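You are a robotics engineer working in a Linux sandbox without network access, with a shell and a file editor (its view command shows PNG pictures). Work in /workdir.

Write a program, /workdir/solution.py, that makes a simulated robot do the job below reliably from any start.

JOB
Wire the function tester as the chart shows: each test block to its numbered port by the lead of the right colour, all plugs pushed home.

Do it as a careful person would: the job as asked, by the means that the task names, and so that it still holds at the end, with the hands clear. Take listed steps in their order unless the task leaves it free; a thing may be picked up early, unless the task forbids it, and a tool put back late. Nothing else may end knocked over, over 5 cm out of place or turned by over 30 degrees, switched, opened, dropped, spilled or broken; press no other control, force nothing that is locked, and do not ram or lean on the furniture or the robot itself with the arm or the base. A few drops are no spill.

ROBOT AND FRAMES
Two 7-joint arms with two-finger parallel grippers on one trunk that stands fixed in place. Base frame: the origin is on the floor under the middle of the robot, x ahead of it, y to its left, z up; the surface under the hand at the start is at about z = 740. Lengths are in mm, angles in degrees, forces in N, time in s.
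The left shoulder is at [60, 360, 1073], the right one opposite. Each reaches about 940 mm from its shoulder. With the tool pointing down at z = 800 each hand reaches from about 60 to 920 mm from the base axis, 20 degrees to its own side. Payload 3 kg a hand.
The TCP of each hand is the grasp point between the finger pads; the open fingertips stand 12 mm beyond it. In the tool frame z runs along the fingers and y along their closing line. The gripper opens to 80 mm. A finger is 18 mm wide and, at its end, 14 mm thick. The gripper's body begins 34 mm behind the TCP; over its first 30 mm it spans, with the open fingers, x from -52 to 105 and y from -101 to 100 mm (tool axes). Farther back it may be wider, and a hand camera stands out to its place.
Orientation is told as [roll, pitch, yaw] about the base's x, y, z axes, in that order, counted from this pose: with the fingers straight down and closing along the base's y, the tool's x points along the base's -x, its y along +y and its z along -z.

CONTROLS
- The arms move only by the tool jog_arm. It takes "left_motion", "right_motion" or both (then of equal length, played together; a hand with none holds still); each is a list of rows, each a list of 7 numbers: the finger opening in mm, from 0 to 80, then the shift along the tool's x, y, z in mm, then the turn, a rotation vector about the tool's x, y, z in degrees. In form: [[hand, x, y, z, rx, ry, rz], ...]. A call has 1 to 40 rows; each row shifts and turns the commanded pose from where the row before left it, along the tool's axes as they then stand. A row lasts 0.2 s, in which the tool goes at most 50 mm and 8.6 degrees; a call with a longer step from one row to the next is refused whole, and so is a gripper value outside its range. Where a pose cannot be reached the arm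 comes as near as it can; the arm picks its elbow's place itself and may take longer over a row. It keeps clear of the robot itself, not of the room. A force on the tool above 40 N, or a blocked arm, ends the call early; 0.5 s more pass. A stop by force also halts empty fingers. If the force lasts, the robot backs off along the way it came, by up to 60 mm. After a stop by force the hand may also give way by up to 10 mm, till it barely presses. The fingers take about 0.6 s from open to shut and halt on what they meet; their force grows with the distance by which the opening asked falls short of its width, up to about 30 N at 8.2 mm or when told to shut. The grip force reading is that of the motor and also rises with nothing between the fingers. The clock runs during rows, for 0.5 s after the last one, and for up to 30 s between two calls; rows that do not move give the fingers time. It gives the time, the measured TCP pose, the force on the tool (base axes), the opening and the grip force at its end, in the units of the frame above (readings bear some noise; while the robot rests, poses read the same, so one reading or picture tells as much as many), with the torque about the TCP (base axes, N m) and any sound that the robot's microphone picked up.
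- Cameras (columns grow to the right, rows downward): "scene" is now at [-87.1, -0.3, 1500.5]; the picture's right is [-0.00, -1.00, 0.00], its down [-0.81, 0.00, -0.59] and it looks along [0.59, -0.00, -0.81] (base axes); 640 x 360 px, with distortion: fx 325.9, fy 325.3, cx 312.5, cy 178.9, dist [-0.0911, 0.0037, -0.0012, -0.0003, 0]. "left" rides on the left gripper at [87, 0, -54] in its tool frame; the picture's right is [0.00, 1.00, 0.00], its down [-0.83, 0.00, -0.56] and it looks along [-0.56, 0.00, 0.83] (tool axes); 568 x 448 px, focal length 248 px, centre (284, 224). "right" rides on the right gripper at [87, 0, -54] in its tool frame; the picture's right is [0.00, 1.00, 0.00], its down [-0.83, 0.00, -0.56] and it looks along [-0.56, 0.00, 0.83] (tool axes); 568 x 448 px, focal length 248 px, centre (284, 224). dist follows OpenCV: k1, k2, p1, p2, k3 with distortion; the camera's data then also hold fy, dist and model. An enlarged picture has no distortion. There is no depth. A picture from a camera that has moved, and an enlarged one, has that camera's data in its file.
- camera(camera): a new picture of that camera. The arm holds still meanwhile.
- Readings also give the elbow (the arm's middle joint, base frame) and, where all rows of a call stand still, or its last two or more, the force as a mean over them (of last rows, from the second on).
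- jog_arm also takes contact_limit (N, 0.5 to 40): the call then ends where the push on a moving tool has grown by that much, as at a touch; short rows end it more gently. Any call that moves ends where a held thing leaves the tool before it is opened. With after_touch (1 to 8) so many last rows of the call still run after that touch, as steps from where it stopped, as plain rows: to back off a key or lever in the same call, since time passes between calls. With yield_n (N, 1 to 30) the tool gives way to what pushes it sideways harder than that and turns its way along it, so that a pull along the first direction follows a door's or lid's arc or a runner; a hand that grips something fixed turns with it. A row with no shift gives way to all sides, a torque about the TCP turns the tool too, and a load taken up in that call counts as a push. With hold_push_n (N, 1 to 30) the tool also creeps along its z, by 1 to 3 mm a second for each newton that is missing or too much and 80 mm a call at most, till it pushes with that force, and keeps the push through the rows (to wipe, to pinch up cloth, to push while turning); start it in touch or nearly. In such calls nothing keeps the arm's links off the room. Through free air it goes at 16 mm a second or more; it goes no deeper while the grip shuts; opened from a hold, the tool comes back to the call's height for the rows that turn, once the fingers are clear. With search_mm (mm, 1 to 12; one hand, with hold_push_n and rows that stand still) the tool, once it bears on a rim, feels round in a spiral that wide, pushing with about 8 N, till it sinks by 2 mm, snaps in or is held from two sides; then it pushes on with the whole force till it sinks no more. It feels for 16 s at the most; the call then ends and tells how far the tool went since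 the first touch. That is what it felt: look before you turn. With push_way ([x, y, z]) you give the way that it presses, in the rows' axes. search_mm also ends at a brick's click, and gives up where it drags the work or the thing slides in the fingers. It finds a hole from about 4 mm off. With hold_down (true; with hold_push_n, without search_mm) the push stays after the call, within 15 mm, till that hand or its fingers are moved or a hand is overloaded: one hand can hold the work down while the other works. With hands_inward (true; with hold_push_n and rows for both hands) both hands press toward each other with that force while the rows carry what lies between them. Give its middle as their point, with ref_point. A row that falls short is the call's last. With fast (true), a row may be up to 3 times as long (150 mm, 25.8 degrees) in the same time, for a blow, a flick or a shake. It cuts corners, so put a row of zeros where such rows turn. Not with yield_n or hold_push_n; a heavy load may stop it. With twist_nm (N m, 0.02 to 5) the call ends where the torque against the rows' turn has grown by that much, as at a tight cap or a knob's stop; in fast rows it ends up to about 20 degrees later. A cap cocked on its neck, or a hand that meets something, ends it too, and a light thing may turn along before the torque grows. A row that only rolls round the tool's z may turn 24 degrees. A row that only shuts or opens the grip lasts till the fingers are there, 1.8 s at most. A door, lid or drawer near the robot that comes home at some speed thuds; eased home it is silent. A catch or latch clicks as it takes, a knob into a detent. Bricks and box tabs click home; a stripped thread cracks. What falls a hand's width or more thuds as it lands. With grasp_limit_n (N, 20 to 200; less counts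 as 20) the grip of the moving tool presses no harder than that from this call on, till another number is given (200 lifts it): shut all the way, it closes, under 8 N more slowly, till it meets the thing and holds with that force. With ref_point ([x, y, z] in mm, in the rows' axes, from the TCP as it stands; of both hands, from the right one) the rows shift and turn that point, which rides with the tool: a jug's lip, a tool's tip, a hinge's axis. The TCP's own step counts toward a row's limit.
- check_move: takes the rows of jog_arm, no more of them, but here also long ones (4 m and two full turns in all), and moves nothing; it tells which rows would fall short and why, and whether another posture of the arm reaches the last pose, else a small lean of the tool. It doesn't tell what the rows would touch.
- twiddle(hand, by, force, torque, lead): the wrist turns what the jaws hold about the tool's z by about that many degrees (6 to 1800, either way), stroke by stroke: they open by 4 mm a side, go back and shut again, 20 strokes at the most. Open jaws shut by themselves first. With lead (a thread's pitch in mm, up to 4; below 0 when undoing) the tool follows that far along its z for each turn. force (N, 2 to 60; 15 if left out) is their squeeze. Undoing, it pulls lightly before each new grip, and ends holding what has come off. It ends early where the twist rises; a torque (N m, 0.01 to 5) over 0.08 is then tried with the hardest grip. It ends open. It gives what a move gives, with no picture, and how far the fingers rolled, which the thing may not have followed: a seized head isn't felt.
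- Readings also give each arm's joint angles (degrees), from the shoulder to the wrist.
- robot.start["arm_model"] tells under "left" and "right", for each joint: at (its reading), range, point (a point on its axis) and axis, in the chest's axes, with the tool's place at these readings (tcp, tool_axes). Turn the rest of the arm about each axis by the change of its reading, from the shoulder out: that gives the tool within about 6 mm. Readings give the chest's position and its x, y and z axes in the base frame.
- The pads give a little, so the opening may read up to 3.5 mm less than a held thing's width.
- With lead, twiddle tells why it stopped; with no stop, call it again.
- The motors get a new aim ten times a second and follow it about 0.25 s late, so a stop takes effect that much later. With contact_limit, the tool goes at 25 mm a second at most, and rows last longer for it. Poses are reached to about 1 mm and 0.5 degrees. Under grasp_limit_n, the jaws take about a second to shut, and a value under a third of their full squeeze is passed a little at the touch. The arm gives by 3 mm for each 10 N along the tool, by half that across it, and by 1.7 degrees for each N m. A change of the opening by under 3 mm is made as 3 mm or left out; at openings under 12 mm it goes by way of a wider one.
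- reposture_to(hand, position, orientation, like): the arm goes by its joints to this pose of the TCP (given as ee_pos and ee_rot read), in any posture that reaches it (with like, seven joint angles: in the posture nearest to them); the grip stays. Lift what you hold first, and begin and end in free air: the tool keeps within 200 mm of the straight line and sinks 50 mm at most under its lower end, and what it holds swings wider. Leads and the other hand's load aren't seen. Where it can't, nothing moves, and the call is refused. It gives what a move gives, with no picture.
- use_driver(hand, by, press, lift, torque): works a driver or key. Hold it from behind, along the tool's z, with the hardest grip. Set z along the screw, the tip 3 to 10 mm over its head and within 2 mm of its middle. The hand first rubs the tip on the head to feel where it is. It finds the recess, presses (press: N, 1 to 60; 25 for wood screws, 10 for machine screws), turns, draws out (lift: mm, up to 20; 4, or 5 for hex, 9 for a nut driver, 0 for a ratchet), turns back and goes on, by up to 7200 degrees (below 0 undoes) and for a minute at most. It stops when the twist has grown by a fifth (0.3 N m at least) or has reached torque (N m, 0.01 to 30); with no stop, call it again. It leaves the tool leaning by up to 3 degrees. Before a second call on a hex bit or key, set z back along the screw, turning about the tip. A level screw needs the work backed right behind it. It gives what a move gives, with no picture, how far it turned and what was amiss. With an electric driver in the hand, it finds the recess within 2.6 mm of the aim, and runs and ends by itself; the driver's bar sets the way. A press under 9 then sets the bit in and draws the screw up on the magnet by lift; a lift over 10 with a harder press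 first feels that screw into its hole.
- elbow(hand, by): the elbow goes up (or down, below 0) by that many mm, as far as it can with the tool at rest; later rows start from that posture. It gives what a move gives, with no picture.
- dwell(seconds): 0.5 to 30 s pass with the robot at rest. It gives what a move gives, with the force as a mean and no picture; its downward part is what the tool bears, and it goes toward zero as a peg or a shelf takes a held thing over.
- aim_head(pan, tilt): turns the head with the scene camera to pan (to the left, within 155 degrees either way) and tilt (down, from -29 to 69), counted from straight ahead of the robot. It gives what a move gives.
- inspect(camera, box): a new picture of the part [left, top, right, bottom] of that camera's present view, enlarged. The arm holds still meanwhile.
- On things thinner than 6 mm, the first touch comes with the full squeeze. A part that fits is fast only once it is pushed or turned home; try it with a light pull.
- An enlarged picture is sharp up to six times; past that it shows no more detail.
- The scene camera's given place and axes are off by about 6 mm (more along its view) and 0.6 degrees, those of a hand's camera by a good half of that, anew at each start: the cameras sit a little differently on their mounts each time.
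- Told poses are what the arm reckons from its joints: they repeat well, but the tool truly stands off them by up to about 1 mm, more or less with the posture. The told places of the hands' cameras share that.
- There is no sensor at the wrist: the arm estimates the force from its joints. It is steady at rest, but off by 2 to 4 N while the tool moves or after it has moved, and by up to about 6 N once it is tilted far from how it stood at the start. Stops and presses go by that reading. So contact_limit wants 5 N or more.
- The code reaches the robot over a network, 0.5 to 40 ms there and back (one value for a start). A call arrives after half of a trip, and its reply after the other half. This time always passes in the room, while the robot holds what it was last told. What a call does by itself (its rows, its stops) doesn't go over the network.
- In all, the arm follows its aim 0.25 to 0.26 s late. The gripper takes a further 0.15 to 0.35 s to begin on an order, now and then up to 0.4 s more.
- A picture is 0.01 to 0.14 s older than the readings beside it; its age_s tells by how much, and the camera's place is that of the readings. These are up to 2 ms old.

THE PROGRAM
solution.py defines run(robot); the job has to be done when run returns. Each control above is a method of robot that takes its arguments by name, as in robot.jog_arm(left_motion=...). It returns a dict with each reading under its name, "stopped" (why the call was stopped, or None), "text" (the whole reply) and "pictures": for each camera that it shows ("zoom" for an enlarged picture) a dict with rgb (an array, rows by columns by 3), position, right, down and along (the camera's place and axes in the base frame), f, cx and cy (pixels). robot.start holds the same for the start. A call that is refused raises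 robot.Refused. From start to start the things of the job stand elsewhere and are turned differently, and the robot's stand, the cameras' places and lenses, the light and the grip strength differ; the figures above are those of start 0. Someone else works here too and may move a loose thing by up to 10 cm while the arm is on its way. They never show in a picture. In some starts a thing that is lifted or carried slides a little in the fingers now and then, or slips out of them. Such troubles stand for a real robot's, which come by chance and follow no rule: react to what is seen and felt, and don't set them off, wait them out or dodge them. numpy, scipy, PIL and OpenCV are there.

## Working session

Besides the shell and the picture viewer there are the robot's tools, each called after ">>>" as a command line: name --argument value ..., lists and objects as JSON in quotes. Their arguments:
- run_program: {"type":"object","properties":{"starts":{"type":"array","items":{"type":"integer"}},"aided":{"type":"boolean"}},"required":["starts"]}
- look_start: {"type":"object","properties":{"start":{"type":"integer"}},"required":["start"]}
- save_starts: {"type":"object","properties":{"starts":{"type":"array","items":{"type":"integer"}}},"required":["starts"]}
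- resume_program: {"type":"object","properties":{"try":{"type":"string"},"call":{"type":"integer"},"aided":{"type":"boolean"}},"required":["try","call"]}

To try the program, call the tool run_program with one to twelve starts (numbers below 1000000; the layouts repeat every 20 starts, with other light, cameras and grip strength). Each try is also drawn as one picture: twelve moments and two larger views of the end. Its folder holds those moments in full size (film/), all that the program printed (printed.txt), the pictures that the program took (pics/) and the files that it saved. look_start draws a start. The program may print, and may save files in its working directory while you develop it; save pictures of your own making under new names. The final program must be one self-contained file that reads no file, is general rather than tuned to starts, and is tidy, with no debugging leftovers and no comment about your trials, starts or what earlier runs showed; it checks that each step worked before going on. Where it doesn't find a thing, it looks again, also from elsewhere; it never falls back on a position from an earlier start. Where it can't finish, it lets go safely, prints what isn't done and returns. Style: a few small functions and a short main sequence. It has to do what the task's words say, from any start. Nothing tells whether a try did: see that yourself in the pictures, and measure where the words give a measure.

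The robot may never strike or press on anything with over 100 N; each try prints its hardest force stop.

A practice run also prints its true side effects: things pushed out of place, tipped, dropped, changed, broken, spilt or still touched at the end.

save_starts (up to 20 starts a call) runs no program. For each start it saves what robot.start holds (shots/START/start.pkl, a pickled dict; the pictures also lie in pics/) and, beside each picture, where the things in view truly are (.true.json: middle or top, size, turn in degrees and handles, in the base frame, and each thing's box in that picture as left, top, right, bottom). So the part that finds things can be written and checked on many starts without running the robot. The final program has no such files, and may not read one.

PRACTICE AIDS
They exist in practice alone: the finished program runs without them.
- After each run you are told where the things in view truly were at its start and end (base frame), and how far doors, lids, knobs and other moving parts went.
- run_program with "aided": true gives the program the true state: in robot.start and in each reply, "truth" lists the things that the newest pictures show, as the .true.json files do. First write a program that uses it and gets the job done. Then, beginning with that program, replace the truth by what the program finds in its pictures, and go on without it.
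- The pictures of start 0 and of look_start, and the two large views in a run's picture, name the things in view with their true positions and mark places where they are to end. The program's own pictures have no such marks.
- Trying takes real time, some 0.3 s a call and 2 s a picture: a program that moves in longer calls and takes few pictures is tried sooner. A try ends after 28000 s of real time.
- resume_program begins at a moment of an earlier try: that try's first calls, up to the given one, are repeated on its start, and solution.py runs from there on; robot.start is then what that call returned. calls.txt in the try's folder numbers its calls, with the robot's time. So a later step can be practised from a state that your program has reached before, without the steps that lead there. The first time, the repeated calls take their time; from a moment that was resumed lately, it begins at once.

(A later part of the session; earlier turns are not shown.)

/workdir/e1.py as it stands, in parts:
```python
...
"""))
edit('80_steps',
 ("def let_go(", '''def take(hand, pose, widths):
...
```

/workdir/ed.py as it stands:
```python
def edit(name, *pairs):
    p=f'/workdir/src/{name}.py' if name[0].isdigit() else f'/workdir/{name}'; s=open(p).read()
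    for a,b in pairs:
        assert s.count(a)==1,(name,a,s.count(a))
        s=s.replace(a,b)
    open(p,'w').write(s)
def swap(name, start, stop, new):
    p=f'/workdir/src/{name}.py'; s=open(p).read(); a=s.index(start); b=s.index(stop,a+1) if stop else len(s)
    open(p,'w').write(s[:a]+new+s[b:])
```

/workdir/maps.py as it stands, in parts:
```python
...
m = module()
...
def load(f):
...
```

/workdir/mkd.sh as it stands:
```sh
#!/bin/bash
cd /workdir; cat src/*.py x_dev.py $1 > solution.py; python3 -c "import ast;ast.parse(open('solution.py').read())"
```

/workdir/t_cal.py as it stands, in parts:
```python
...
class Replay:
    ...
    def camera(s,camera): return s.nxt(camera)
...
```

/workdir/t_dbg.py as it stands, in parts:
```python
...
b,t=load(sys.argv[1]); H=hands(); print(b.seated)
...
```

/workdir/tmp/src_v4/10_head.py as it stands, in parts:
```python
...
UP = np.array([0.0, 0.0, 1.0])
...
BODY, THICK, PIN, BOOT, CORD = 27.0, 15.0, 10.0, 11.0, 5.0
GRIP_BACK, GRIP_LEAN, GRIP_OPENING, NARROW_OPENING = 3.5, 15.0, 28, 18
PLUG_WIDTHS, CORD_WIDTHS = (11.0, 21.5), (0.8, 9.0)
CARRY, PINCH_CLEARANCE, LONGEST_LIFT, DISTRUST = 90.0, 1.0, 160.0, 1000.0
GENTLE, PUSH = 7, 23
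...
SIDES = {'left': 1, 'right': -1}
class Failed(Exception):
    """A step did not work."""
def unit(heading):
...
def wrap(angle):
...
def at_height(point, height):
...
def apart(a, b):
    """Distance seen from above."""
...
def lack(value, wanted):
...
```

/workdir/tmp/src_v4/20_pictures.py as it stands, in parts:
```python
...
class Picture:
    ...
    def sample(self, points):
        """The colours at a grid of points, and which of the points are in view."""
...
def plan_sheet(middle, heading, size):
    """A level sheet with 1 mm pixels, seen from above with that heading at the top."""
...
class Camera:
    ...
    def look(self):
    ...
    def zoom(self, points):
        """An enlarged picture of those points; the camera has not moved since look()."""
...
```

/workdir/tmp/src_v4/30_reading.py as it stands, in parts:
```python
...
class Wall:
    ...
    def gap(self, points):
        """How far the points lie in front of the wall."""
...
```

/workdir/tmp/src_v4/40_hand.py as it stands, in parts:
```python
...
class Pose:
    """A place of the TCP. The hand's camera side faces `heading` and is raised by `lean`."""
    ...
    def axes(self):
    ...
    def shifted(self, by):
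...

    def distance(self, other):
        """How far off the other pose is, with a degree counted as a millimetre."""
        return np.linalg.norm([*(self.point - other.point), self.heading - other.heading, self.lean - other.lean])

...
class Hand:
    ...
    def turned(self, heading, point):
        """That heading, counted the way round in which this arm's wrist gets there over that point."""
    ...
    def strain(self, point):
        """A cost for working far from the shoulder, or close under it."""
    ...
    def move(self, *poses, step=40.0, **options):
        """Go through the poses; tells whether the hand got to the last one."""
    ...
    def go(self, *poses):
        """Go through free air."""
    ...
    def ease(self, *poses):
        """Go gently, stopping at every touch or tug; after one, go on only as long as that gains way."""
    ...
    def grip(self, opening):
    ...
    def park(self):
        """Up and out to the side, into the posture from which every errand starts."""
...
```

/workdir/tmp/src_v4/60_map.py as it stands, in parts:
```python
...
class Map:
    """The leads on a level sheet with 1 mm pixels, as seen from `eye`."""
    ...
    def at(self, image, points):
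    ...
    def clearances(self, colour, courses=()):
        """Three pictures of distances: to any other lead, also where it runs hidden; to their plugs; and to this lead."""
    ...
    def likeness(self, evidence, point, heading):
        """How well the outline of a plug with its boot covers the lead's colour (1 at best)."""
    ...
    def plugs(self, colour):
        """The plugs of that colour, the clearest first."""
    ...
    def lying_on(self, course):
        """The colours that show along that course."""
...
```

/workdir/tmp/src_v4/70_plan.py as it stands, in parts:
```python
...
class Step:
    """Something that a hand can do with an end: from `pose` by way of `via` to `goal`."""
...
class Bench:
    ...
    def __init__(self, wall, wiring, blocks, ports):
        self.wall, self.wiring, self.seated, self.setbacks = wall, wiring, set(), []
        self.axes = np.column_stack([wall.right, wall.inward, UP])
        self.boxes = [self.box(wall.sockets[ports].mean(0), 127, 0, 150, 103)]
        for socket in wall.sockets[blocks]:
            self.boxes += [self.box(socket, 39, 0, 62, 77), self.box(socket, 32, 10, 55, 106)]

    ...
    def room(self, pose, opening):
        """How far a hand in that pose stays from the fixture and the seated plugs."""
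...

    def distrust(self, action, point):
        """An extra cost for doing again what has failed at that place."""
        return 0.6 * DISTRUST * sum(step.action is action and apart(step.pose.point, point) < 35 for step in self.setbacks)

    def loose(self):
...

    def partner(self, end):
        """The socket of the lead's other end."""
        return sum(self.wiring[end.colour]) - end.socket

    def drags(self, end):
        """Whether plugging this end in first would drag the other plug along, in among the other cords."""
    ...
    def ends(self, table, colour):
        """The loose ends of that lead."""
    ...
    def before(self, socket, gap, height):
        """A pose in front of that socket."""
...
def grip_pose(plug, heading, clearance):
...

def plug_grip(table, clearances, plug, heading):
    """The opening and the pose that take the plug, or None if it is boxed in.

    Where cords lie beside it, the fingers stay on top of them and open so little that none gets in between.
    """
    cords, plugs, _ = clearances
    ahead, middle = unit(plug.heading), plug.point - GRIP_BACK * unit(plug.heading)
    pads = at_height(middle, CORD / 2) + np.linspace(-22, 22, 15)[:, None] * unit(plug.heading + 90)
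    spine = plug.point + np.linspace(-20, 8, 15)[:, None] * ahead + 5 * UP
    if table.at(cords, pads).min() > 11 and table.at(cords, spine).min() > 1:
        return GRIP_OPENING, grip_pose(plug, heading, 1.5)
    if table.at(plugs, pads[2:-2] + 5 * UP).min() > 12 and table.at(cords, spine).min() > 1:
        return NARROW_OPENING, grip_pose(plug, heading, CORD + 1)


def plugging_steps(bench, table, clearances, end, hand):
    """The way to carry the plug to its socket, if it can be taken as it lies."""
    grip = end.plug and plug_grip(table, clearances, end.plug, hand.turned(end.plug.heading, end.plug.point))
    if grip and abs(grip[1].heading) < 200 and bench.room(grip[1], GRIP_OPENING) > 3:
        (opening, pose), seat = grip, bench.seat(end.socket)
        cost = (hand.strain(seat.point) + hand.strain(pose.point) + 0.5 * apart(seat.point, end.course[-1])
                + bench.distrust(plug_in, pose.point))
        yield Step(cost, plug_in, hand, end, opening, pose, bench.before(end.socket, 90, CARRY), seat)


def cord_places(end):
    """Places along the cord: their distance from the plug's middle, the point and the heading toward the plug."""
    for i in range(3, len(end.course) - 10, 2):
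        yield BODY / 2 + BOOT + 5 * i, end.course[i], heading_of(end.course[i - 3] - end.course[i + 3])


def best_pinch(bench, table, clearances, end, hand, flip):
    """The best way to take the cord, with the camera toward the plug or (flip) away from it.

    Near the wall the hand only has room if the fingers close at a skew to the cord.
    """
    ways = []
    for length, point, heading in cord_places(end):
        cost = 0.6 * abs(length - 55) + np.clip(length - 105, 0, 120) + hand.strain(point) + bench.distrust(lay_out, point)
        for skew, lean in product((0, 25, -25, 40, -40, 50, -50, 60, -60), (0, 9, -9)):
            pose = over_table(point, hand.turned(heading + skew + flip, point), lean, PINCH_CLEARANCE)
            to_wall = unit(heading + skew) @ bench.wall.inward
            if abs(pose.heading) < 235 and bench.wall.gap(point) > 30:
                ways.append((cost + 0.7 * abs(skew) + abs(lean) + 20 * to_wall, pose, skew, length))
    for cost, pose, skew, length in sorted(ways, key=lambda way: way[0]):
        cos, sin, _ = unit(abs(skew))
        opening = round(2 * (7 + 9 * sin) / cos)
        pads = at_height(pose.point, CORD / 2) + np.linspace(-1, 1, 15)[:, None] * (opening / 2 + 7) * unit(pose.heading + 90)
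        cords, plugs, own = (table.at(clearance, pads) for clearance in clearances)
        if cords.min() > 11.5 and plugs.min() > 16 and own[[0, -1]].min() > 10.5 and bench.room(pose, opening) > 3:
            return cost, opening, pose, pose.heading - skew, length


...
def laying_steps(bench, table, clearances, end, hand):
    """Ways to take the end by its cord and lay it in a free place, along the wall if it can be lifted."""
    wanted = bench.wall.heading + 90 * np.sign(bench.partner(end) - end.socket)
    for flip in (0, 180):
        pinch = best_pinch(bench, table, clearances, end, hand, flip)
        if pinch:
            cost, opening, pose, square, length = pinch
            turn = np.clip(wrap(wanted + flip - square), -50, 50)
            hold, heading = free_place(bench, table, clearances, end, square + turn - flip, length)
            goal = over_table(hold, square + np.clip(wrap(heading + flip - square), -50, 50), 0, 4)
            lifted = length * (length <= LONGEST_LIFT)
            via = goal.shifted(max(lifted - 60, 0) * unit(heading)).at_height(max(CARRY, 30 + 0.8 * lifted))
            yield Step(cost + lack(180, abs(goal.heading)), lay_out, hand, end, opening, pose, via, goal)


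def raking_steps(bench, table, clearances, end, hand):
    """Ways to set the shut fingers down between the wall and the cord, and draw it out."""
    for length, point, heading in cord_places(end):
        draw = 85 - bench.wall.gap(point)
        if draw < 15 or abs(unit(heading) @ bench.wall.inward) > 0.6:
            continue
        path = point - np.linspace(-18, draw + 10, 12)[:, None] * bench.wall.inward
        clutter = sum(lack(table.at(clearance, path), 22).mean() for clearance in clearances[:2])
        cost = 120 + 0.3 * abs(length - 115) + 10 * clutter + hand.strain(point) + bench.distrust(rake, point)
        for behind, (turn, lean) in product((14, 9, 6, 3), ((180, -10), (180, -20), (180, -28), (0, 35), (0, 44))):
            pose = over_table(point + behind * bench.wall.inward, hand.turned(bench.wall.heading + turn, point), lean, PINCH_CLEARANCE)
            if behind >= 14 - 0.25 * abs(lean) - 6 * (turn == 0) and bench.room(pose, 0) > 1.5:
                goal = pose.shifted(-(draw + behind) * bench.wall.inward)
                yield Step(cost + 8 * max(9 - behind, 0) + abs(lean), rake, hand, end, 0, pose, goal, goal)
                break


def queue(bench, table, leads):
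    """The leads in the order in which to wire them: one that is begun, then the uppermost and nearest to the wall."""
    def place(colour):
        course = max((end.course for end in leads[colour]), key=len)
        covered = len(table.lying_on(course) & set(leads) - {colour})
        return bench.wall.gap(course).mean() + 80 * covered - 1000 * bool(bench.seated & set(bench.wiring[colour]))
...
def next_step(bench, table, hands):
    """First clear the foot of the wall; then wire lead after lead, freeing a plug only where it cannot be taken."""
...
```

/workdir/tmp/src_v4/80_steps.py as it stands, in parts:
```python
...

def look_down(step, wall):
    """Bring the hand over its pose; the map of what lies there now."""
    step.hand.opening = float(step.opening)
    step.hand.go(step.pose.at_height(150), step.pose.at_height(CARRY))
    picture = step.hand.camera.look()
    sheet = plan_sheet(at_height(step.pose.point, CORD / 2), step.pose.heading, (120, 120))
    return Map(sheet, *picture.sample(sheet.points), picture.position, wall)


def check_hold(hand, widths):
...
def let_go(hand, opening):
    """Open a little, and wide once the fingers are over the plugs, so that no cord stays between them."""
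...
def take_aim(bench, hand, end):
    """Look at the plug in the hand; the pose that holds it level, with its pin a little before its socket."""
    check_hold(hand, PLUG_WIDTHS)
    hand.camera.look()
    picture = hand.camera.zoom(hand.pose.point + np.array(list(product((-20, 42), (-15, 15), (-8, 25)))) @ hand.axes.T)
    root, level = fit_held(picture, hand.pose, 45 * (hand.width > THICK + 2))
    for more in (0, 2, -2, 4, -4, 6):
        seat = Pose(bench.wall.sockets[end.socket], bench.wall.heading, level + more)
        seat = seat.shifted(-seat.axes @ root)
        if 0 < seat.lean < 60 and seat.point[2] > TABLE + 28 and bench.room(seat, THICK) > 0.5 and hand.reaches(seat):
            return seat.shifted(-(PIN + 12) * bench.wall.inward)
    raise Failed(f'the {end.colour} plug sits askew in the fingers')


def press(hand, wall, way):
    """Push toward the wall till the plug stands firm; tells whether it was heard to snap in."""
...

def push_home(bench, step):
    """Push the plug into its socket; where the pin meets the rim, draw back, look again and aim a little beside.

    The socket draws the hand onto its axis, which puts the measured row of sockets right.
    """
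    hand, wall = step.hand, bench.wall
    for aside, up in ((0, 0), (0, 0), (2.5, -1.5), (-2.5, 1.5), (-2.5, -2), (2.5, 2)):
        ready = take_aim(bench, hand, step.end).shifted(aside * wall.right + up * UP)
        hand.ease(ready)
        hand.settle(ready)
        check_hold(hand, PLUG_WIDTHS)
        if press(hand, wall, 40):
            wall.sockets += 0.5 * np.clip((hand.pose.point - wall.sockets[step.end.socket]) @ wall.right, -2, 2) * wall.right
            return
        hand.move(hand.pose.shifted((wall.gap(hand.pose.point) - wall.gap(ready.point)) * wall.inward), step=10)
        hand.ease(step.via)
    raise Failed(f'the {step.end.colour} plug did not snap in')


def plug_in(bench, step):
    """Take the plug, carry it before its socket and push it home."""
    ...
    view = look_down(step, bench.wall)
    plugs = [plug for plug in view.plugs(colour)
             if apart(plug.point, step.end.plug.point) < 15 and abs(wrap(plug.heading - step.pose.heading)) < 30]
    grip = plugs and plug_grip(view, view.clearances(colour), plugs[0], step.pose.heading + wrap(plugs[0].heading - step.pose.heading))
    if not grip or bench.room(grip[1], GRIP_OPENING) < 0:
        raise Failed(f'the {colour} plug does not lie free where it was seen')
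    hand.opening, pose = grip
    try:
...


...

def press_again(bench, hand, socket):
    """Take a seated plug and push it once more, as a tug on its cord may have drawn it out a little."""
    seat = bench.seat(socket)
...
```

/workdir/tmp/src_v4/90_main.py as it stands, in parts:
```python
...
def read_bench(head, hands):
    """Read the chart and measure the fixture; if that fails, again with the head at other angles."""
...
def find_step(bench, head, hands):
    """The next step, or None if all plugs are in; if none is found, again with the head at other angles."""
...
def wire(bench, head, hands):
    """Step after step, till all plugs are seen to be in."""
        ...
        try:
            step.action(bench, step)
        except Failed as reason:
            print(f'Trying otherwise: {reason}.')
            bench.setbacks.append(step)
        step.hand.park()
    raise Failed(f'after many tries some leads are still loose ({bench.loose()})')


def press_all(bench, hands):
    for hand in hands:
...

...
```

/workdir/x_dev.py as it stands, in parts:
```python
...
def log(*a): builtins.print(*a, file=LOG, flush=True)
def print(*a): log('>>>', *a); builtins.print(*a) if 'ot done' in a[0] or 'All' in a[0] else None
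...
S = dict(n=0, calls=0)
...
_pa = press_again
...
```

View /workdir/tmp/a.png

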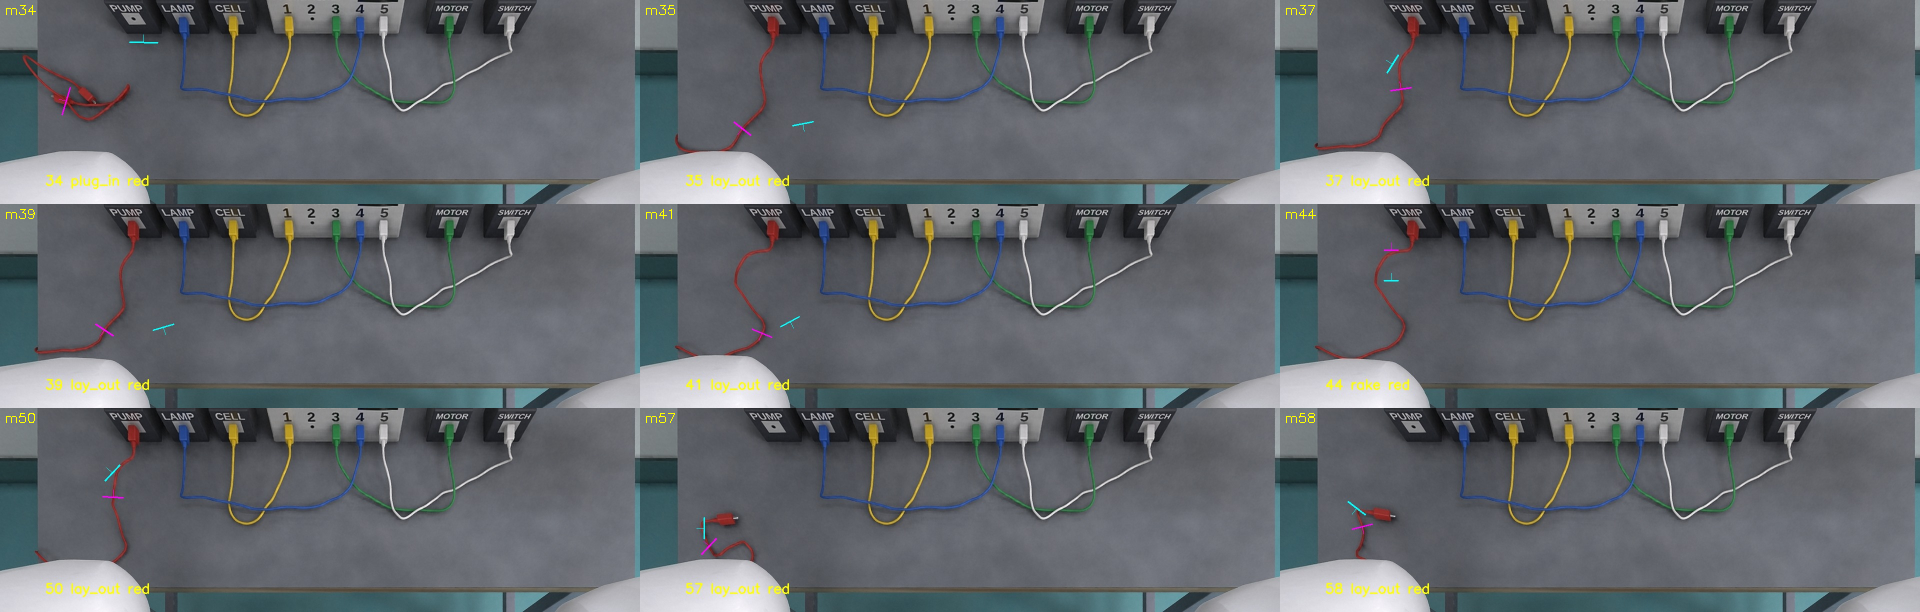

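View /workdir/tmp/b.png

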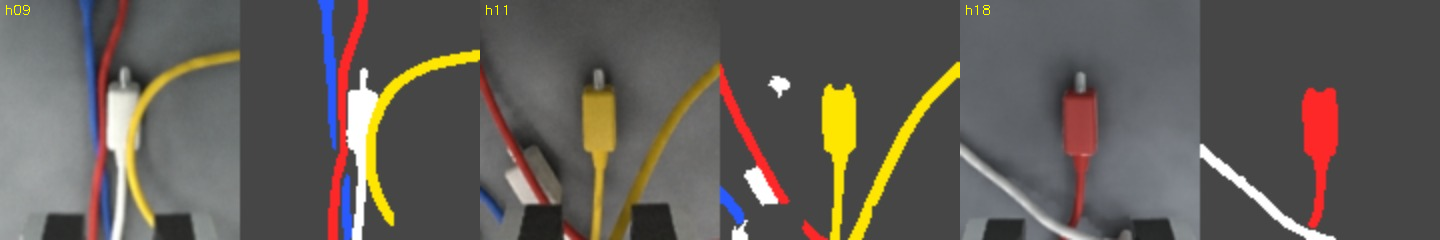

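```bash
cd /workdir && cat > tmp/e10.py <<'EOF'
import sys; sys.path.insert(0,'/workdir')
from ed import *
edit('10_head',("GRIP_OPENING, NARROW_OPENING = 3.5, 15.0, 28, 18","GRIP_OPENING, NARROW_OPENING = 3.5, 15.0, 28, 20"))
edit('40_hand',('''    def distance(self, other):''','''    def tipped(self, by, about):
        """The pose with so much more lean, turned about that point."""
        pose = Pose(about, self.heading, self.lean + by)
        return pose.shifted(pose.axes @ self.axes.T @ (self.point - about))

    def distance(self, other):'''))
edit('70_plan',
("self.wall, self.wiring, self.seated, self.setbacks = wall, wiring, set(), []","self.wall, self.wiring, self.seated, self.tried = wall, wiring, set(), []"),
('''    def distrust(self, action, point):
        """An extra cost for doing again what has failed at that place."""
        return 0.6 * DISTRUST * sum(step.action is action and apart(step.pose.point, point) < 35 for step in self.setbacks)
''','''    def distrust(self, action, end, point):
        """An extra cost for doing again what has been tried on that lead at that place."""
        return 0.6 * DISTRUST * sum(step.action is action and step.end.colour == end.colour and apart(step.pose.point, point) < 35
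                                    for step in self.tried)
'''),
('''def plug_grip(table, clearances, plug, heading):
    """The opening and the pose that take the plug, or None if it is boxed in.
''','''def plug_grip(table, clearances, colour, plug, heading):
    """The opening and the pose that take the plug, or None if it is covered or boxed in.
'''),
('''    ahead, middle = unit(plug.heading), plug.point - GRIP_BACK * unit(plug.heading)
    pads = at_height(middle, CORD / 2) + np.linspace(-22, 22, 15)[:, None] * unit(plug.heading + 90)
    spine = plug.point + np.linspace(-20, 8, 15)[:, None] * ahead + 5 * UP
    if table.at(cords, pads).min() > 11 and table.at(cords, spine).min() > 1:
        return GRIP_OPENING, grip_pose(plug, heading, 1.5)
    if table.at(plugs, pads[2:-2] + 5 * UP).min() > 12 and table.at(cords, spine).min() > 1:
''','''    ahead, aside = unit(plug.heading), unit(plug.heading + 90)
    pads = at_height(plug.point - GRIP_BACK * ahead, CORD / 2) + np.linspace(-22, 22, 15)[:, None] * aside
    top = [a * ahead + b * (a > -BODY / 2) * aside for a in range(-20, 9, 2) for b in (-4, 0, 4)]
    if table.lying_on(at_height(plug.point, THICK) + top) - {colour}:
        return None
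    if table.at(cords, pads).min() > 11:
        return GRIP_OPENING, grip_pose(plug, heading, 1.5)
    if table.at(plugs, pads[2:-2] + 5 * UP).min() > 12:
'''),
("plug_grip(table, clearances, end.plug, hand","plug_grip(table, clearances, end.colour, end.plug, hand"),
("bench.distrust(plug_in, pose.point)","bench.distrust(plug_in, end, pose.point)"),
("bench.distrust(lay_out, point)","bench.distrust(lay_out, end, point)"),
("bench.distrust(rake, point)","bench.distrust(rake, end, point)"),
('''def cord_places(end):
    """Places along the cord: their distance from the plug's middle, the point and the heading toward the plug."""
    for i in range(3, len(end.course) - 10, 2):
''','''def cord_places(bench, end):
    """Places along the cord, short of where it rises to a socket: how far from the plug, the point and the heading toward the plug."""
    for i in range(3, len(end.course) - (34 if bench.partner(end) in bench.seated else 10), 2):
'''),
('''    ways = []
    for length, point, heading in cord_places(end):''','''    ways = []
    for length, point, heading in cord_places(bench, end):'''),
('''    for length, point, heading in cord_places(end):
        draw''','''    for length, point, heading in cord_places(bench, end):
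        draw'''),
('''            yield Step(cost + lack(180, abs(goal.heading)), lay_out, hand, end, opening, pose, via, goal)
''','''            if bench.room(goal, GRIP_OPENING) > 3:
                yield Step(cost + lack(180, abs(goal.heading)), lay_out, hand, end, opening, pose, via, goal)
'''),
)
edit('80_steps',
('''def look_down(step, wall):
    """Bring the hand over its pose; the map of what lies there now."""
    step.hand.opening = float(step.opening)
    step.hand.go(step.pose.at_height(150), step.pose.at_height(CARRY))
    picture = step.hand.camera.look()
    sheet = plan_sheet(at_height(step.pose.point, CORD / 2), step.pose.heading, (120, 120))
    return Map(sheet, *picture.sample(sheet.points), picture.position, wall)
''','''def close_up(hand, wall, point):
    """The map round that point, from the hand's camera."""
    picture, sheet = hand.camera.look(), plan_sheet(point, hand.pose.heading, (120, 120))
    return Map(sheet, *picture.sample(sheet.points), picture.position, wall)


def look_down(step, wall):
    """Bring the hand over its pose; the map of what lies there now."""
    step.hand.opening = float(step.opening)
    step.hand.go(step.pose.at_height(150), step.pose.at_height(CARRY))
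    return close_up(step.hand, wall, at_height(step.pose.point, CORD / 2))
'''),
("for more in (0, 2, -2, 4, -4, 6):","for more in (0, 2, -2, 3.5, -4):"),
('''def push_home(bench, step):''','''def rock_in(bench, hand, socket):
    """Tip a plug whose pin binds down and up about its socket, pushing each time; tells whether it snapped in."""
    for pose in [hand.pose.tipped(by, bench.wall.sockets[socket]) for by in (-6, 6)]:
        if bench.room(pose, THICK) > 0.5:
            hand.move(pose, contact_limit=PUSH)
            if 'snap' in hand.reply['text'] or press(hand, bench.wall, 12):
                return True
    return False


def push_home(bench, step):'''),
("((0, 0), (0, 0), (2.5, -1.5), (-2.5, 1.5), (-2.5, -2), (2.5, 2))","((0, 0), (0, 0), (2.5, -1), (-2.5, 1))"),
("        if press(hand, wall, 40):","        if press(hand, wall, 40) or rock_in(bench, hand, step.end.socket):"),
('''    grip = plugs and plug_grip(view, view.clearances(colour), plugs[0], step.pose.heading + wrap(plugs[0].heading - step.pose.heading))
''','''    grip = plugs and plug_grip(view, view.clearances(colour), colour, plugs[0], hand.turned(plugs[0].heading, plugs[0].point))
'''),
)
swap('80_steps','def press_again',None,'''def press_again(bench, hand, socket, rocking):
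    """Take a seated plug and push it once more, as a tug on its cord may have drawn it out a little."""
    seat = bench.seat(socket)
    hand.opening = float(GRIP_OPENING)
    hand.go(seat.at_height(150), seat.at_height(CARRY))
    try:
        hand.ease(seat)
        hand.grip(0)
        check_hold(hand, PLUG_WIDTHS)
        if not press(hand, bench.wall, 24) and rocking:
            rock_in(bench, hand, socket)
    except Failed as reason:
        print(f'A plug was not pushed a second time: {reason}.')
    let_go(hand, GRIP_OPENING)


def plug_gap(bench, hand, socket):
    """How far the middle of a seated plug is from the wall, going by its rear half as seen from straight above."""
    wall, place = bench.wall, bench.wall.sockets[socket]
    hand.go(bench.before(socket, BODY + 70, 110))
    view = close_up(hand, wall, place - BODY * wall.inward)
    evidence = view.evidence(bench.colour(socket)) * np.float32(wall.gap(view.sheet.points) > BODY / 2)
    return max(np.arange(8, 24, 0.25), key=lambda gap: max(
        view.likeness(evidence, place - gap * wall.inward + aside * wall.right, wall.heading) for aside in (-2, -1, 0, 1, 2)))


''')
edit('70_plan',('''    def partner(self, end):''','''    def colour(self, socket):
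        return next(colour for colour, sockets in self.wiring.items() if socket in sockets)

    def partner(self, end):'''))
edit('90_main',('''        try:
            step.action(bench, step)
        except Failed as reason:
            print(f'Trying otherwise: {reason}.')
            bench.setbacks.append(step)
''','''        bench.tried.append(step)
        try:
            step.action(bench, step)
        except Failed as reason:
            print(f'Trying otherwise: {reason}.')
'''))
swap('90_main','def press_all',None,'''def press_all(bench, hands, sockets, rocking):
    """Push those plugs once more; how far each then is from the wall."""
    gaps = {}
    for hand in hands:
        for socket in sockets:
            if hand is min(hands, key=lambda hand: hand.strain(bench.wall.sockets[socket])):
                press_again(bench, hand, socket, rocking)
                gaps[socket] = plug_gap(bench, hand, socket)
        hand.park()
    return gaps


def make_sure(bench, head, hands):
    """Push every plug once more, and go on with those that still stand out of the row."""
    gaps, doubtful = {}, range(len(bench.wall.sockets))
    for attempt in range(4):
        gaps.update(press_all(bench, hands, doubtful, attempt > 0))
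        wire(bench, head, hands)
        doubtful = [socket for socket, gap in gaps.items() if gap > np.median(list(gaps.values())) + 1.5]
        if not doubtful:
            return
    raise Failed(f'a {bench.colour(doubtful[0])} plug is not quite home')


def run(robot):
    head, hands = Camera(robot, 'scene'), [Hand(robot, side) for side in SIDES]
    for hand in hands:
        hand.park()
    try:
        bench = read_bench(head, hands)
        wire(bench, head, hands)
        make_sure(bench, head, hands)
        print('All leads are plugged in as the chart shows.')
    except Failed as reason:
        print(f'Not done: {reason}.')
''')
edit('x_dev.py',('''def press_again(bench, hand, socket):
    log('PRESS', socket); _pa(bench, hand, socket)''','''def press_again(bench, hand, socket, rocking):
    log('PRESS', socket); _pa(bench, hand, socket, rocking)
_pg = plug_gap
def plug_gap(bench, hand, socket):
    S['n'] += 1; g = _pg(bench, hand, socket); w = bench.wall
    ps = [t for t in hand.reply.get('truth', []) if t['name'].endswith(' plug') and np.linalg.norm(np.array(t['centre']) - w.sockets[socket]) < 30]
    log('GAP', socket, bench.colour(socket), hand.side, g, *[(round(float(w.gap(np.array(p['centre']))), 1), p['tilt']) for p in ps]); return g'''))
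EOF
python3 tmp/e10.py; tail -5 src/80_steps.py; head -5 src/90_main.py; cat t_dbg.py
```

```text
    evidence = view.evidence(bench.colour(socket)) * np.float32(wall.gap(view.sheet.points) > BODY / 2)
    return max(np.arange(8, 24, 0.25), key=lambda gap: max(
        view.likeness(evidence, place - gap * wall.inward + aside * wall.right, wall.heading) for aside in (-2, -1, 0, 1, 2)))




# ---------------------------------------------------------------- the job

def read_bench(head, hands):
import sys
from maps import *
np.set_printoptions(precision=0,suppress=True,linewidth=200)
b,t=load(sys.argv[1]); H=hands(); print(b.seated)
for c in m.COLOURS:
    for e in b.ends(t,c):
        cl=t.clearances(c,[x[0].course for o in m.COLOURS if o!=c and (x:=b.ends(t,o))]); print(c,e.socket,e.plug and (e.plug.point,round(e.plug.heading),round(b.wall.gap(e.plug.point))),len(e.course)*5)
        for k in (m.plugging_steps,m.laying_steps,m.raking_steps):
            for h in H:
                for s in list(k(b,t,cl,e,h))[:2]: print('   ',s.action.__name__,h.side,round(s.cost),s.opening,s.pose.point,round(s.pose.heading),s.goal.point,round(s.goal.heading))
```

```bash
cd /workdir && cat > tmp/e11.py <<'EOF'
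import sys; sys.path.insert(0,'/workdir')
from ed import *
edit('80_steps',('''    plugs = [plug for plug in view.plugs(colour)
             if apart(plug.point, step.end.plug.point) < 15 and abs(wrap(plug.heading - step.pose.heading)) < 30]
    grip = plugs and plug_grip(view, view.clearances(colour), colour, plugs[0], hand.turned(plugs[0].heading, plugs[0].point))
''','''    plug = min(view.plugs(colour), key=lambda plug: apart(plug.point, step.end.plug.point), default=None)
    same = plug and apart(plug.point, step.end.plug.point) < 15 and abs(turn := wrap(plug.heading - step.pose.heading)) < 30
    grip = same and plug_grip(view, view.clearances(colour), colour, plug, step.pose.heading + turn)
'''),("for aside in (-2, -1, 0, 1, 2)))\n\n\n","for aside in (-2, -1, 0, 1, 2)))\n"))
swap('90_main','def press_all',None,'''def press_all(bench, hands, doubtful):
    """Push every plug once more, rocking the doubtful ones; the sockets whose plugs still stand out of the row."""
    gaps = np.zeros(len(bench.wall.sockets))
    for hand in hands:
        for socket, place in enumerate(bench.wall.sockets):
            if hand is min(hands, key=lambda hand: hand.strain(place)):
                press_again(bench, hand, socket, socket in doubtful)
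                gaps[socket] = plug_gap(bench, hand, socket)
        hand.park()
    return set(np.flatnonzero(gaps > np.median(gaps) + 1.5))


def run(robot):
    head, hands = Camera(robot, 'scene'), [Hand(robot, side) for side in SIDES]
    for hand in hands:
        hand.park()
    try:
        bench, doubtful = read_bench(head, hands), set()
        for _ in range(4):
            wire(bench, head, hands)
            doubtful = press_all(bench, hands, doubtful)
            if not doubtful and not find_step(bench, head, hands):
                print('All leads are plugged in as the chart shows.')
                return
        print('Not done: some plugs do not stay home.')
    except Failed as reason:
        print(f'Not done: {reason}.')
''')
EOF
python3 tmp/e11.py; ./mkd.sh; python3 t_dbg.py runs/019_start304/m12.pkl | head -12; cat > t_q.py <<'EOF'
import sys
from maps import *
b,t=load(sys.argv[1])
leads={c:e for c in m.COLOURS if (e:=b.ends(t,c))}
for c in leads:
    course=max((e.course for e in leads[c]),key=len); print(c,round(b.wall.gap(course).mean()),t.lying_on(course))
EOF
python3 t_q.py runs/019_start300/m18.pkl
```

```text
{9, 4, 7}
red 0 (array([378.,  91., 748.]), 98, 193) 555
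    plug_in left 261 20 [379.  88. 760.] 98 [555. 354. 788.] 0
    lay_out left 285 14 [ 408. -139.  753.] 162 [ 460. -208.  756.] 112
    lay_out left 285 14 [ 408. -139.  753.] -18 [ 460. -208.  756.] -68
    lay_out right 333 14 [ 408. -139.  753.] -198 [ 460. -208.  756.] -248
    lay_out right 265 14 [ 408. -139.  753.] -18 [ 460. -208.  756.] -68
    rake left 282 0 [517. -87. 754.] 180 [486. -87. 754.] 180
    rake left 284 0 [520. -78. 754.] 180 [486. -78. 754.] 180
    rake right 271 0 [517. -87. 754.] -180 [486. -87. 754.] -180
    rake right 274 0 [520. -78. 754.] -180 [486. -78. 754.] -180
yellow 2 (array([436., -86., 748.]), 31, 135) 355
red 200 {'red', 'white'}
white 165 {'red', 'green', 'blue', 'white'}
```

```bash
cd /workdir && grep -B6 "^STEP 18 " runs/019_start300/log.txt | cut -c1-250; cat >> t_q.py <<'EOF'
for ends in m.queue(b,t,leads): print([(e.colour,e.socket,b.drags(e)) for e in ends])
s=m.next_step(b,t,hands()); print(s.action.__name__,s.end.colour,s.end.socket,s.cost)
EOF
python3 t_q.py runs/019_start300/m18.pkl
```

```text
   725s r 2  [502.9 310.1  73.6] 1 16 w 28.4 F [ 0.5  0.6 -1.5] [  63   63   -8   59   -8   49 -115]  
   727s r 3  [502.9 310.3  74. ] 1 16 w 80.0 F [ 0.4  0.8 -1.8] [  63   63   -8   59   -8   49 -115]  
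   728s r 4  [502.6 310.8 149.2] 1 16 w 80.0 F [ 0.2  0.3 -0.7] [  63   56   -7   61   -8   55 -116]  
   733s r 18  [ 403.8 -354.9  282.9] -141 3 w 80.0 F [ 0.4  0.1 -1.8] [ 37 -38 -34 155 -25  62 -17]  
   734s r 5  [ 376.3 -539.6  320. ] -181 0 w 80.0 F [ 1.3  0.4 -1.7] [ 16 -43 -41 150 -29  67  -4]  
  empty [0, 4, 7, 9] GAPS {1: 12.5, 2: 12.7, 3: 13.0, 5: 13.2, 6: 13.3, 8: 13.7}
STEP 18 plug_in red 4 left cost 188 open 28 [ 366.1 -348.3   15.4] 24 15.0 -> [504.1  65.6  48. ] 0 gap 156 0.6s
red 200 {'white', 'red'}
white 165 {'white', 'green', 'blue', 'red'}
[('white', 7, np.False_), ('white', 9, np.False_)]
[('red', 0, np.True_), ('red', 4, np.False_)]
plug_in white 7 303.62059471182135
```

```bash
cd /workdir && python3 - <<'EOF'
from ed import *
edit('70_plan',("covered = len(table.lying_on(course) & set(leads) - {colour})","covered = len(table.lying_on(ndimage.zoom(course, (3, 1), order=1)) & set(leads) - {colour})"))
EOF
./mkd.sh; python3 t_q.py runs/019_start300/m18.pkl | tail -1
```

```text
plug_in white 7 303.62059471182135
```

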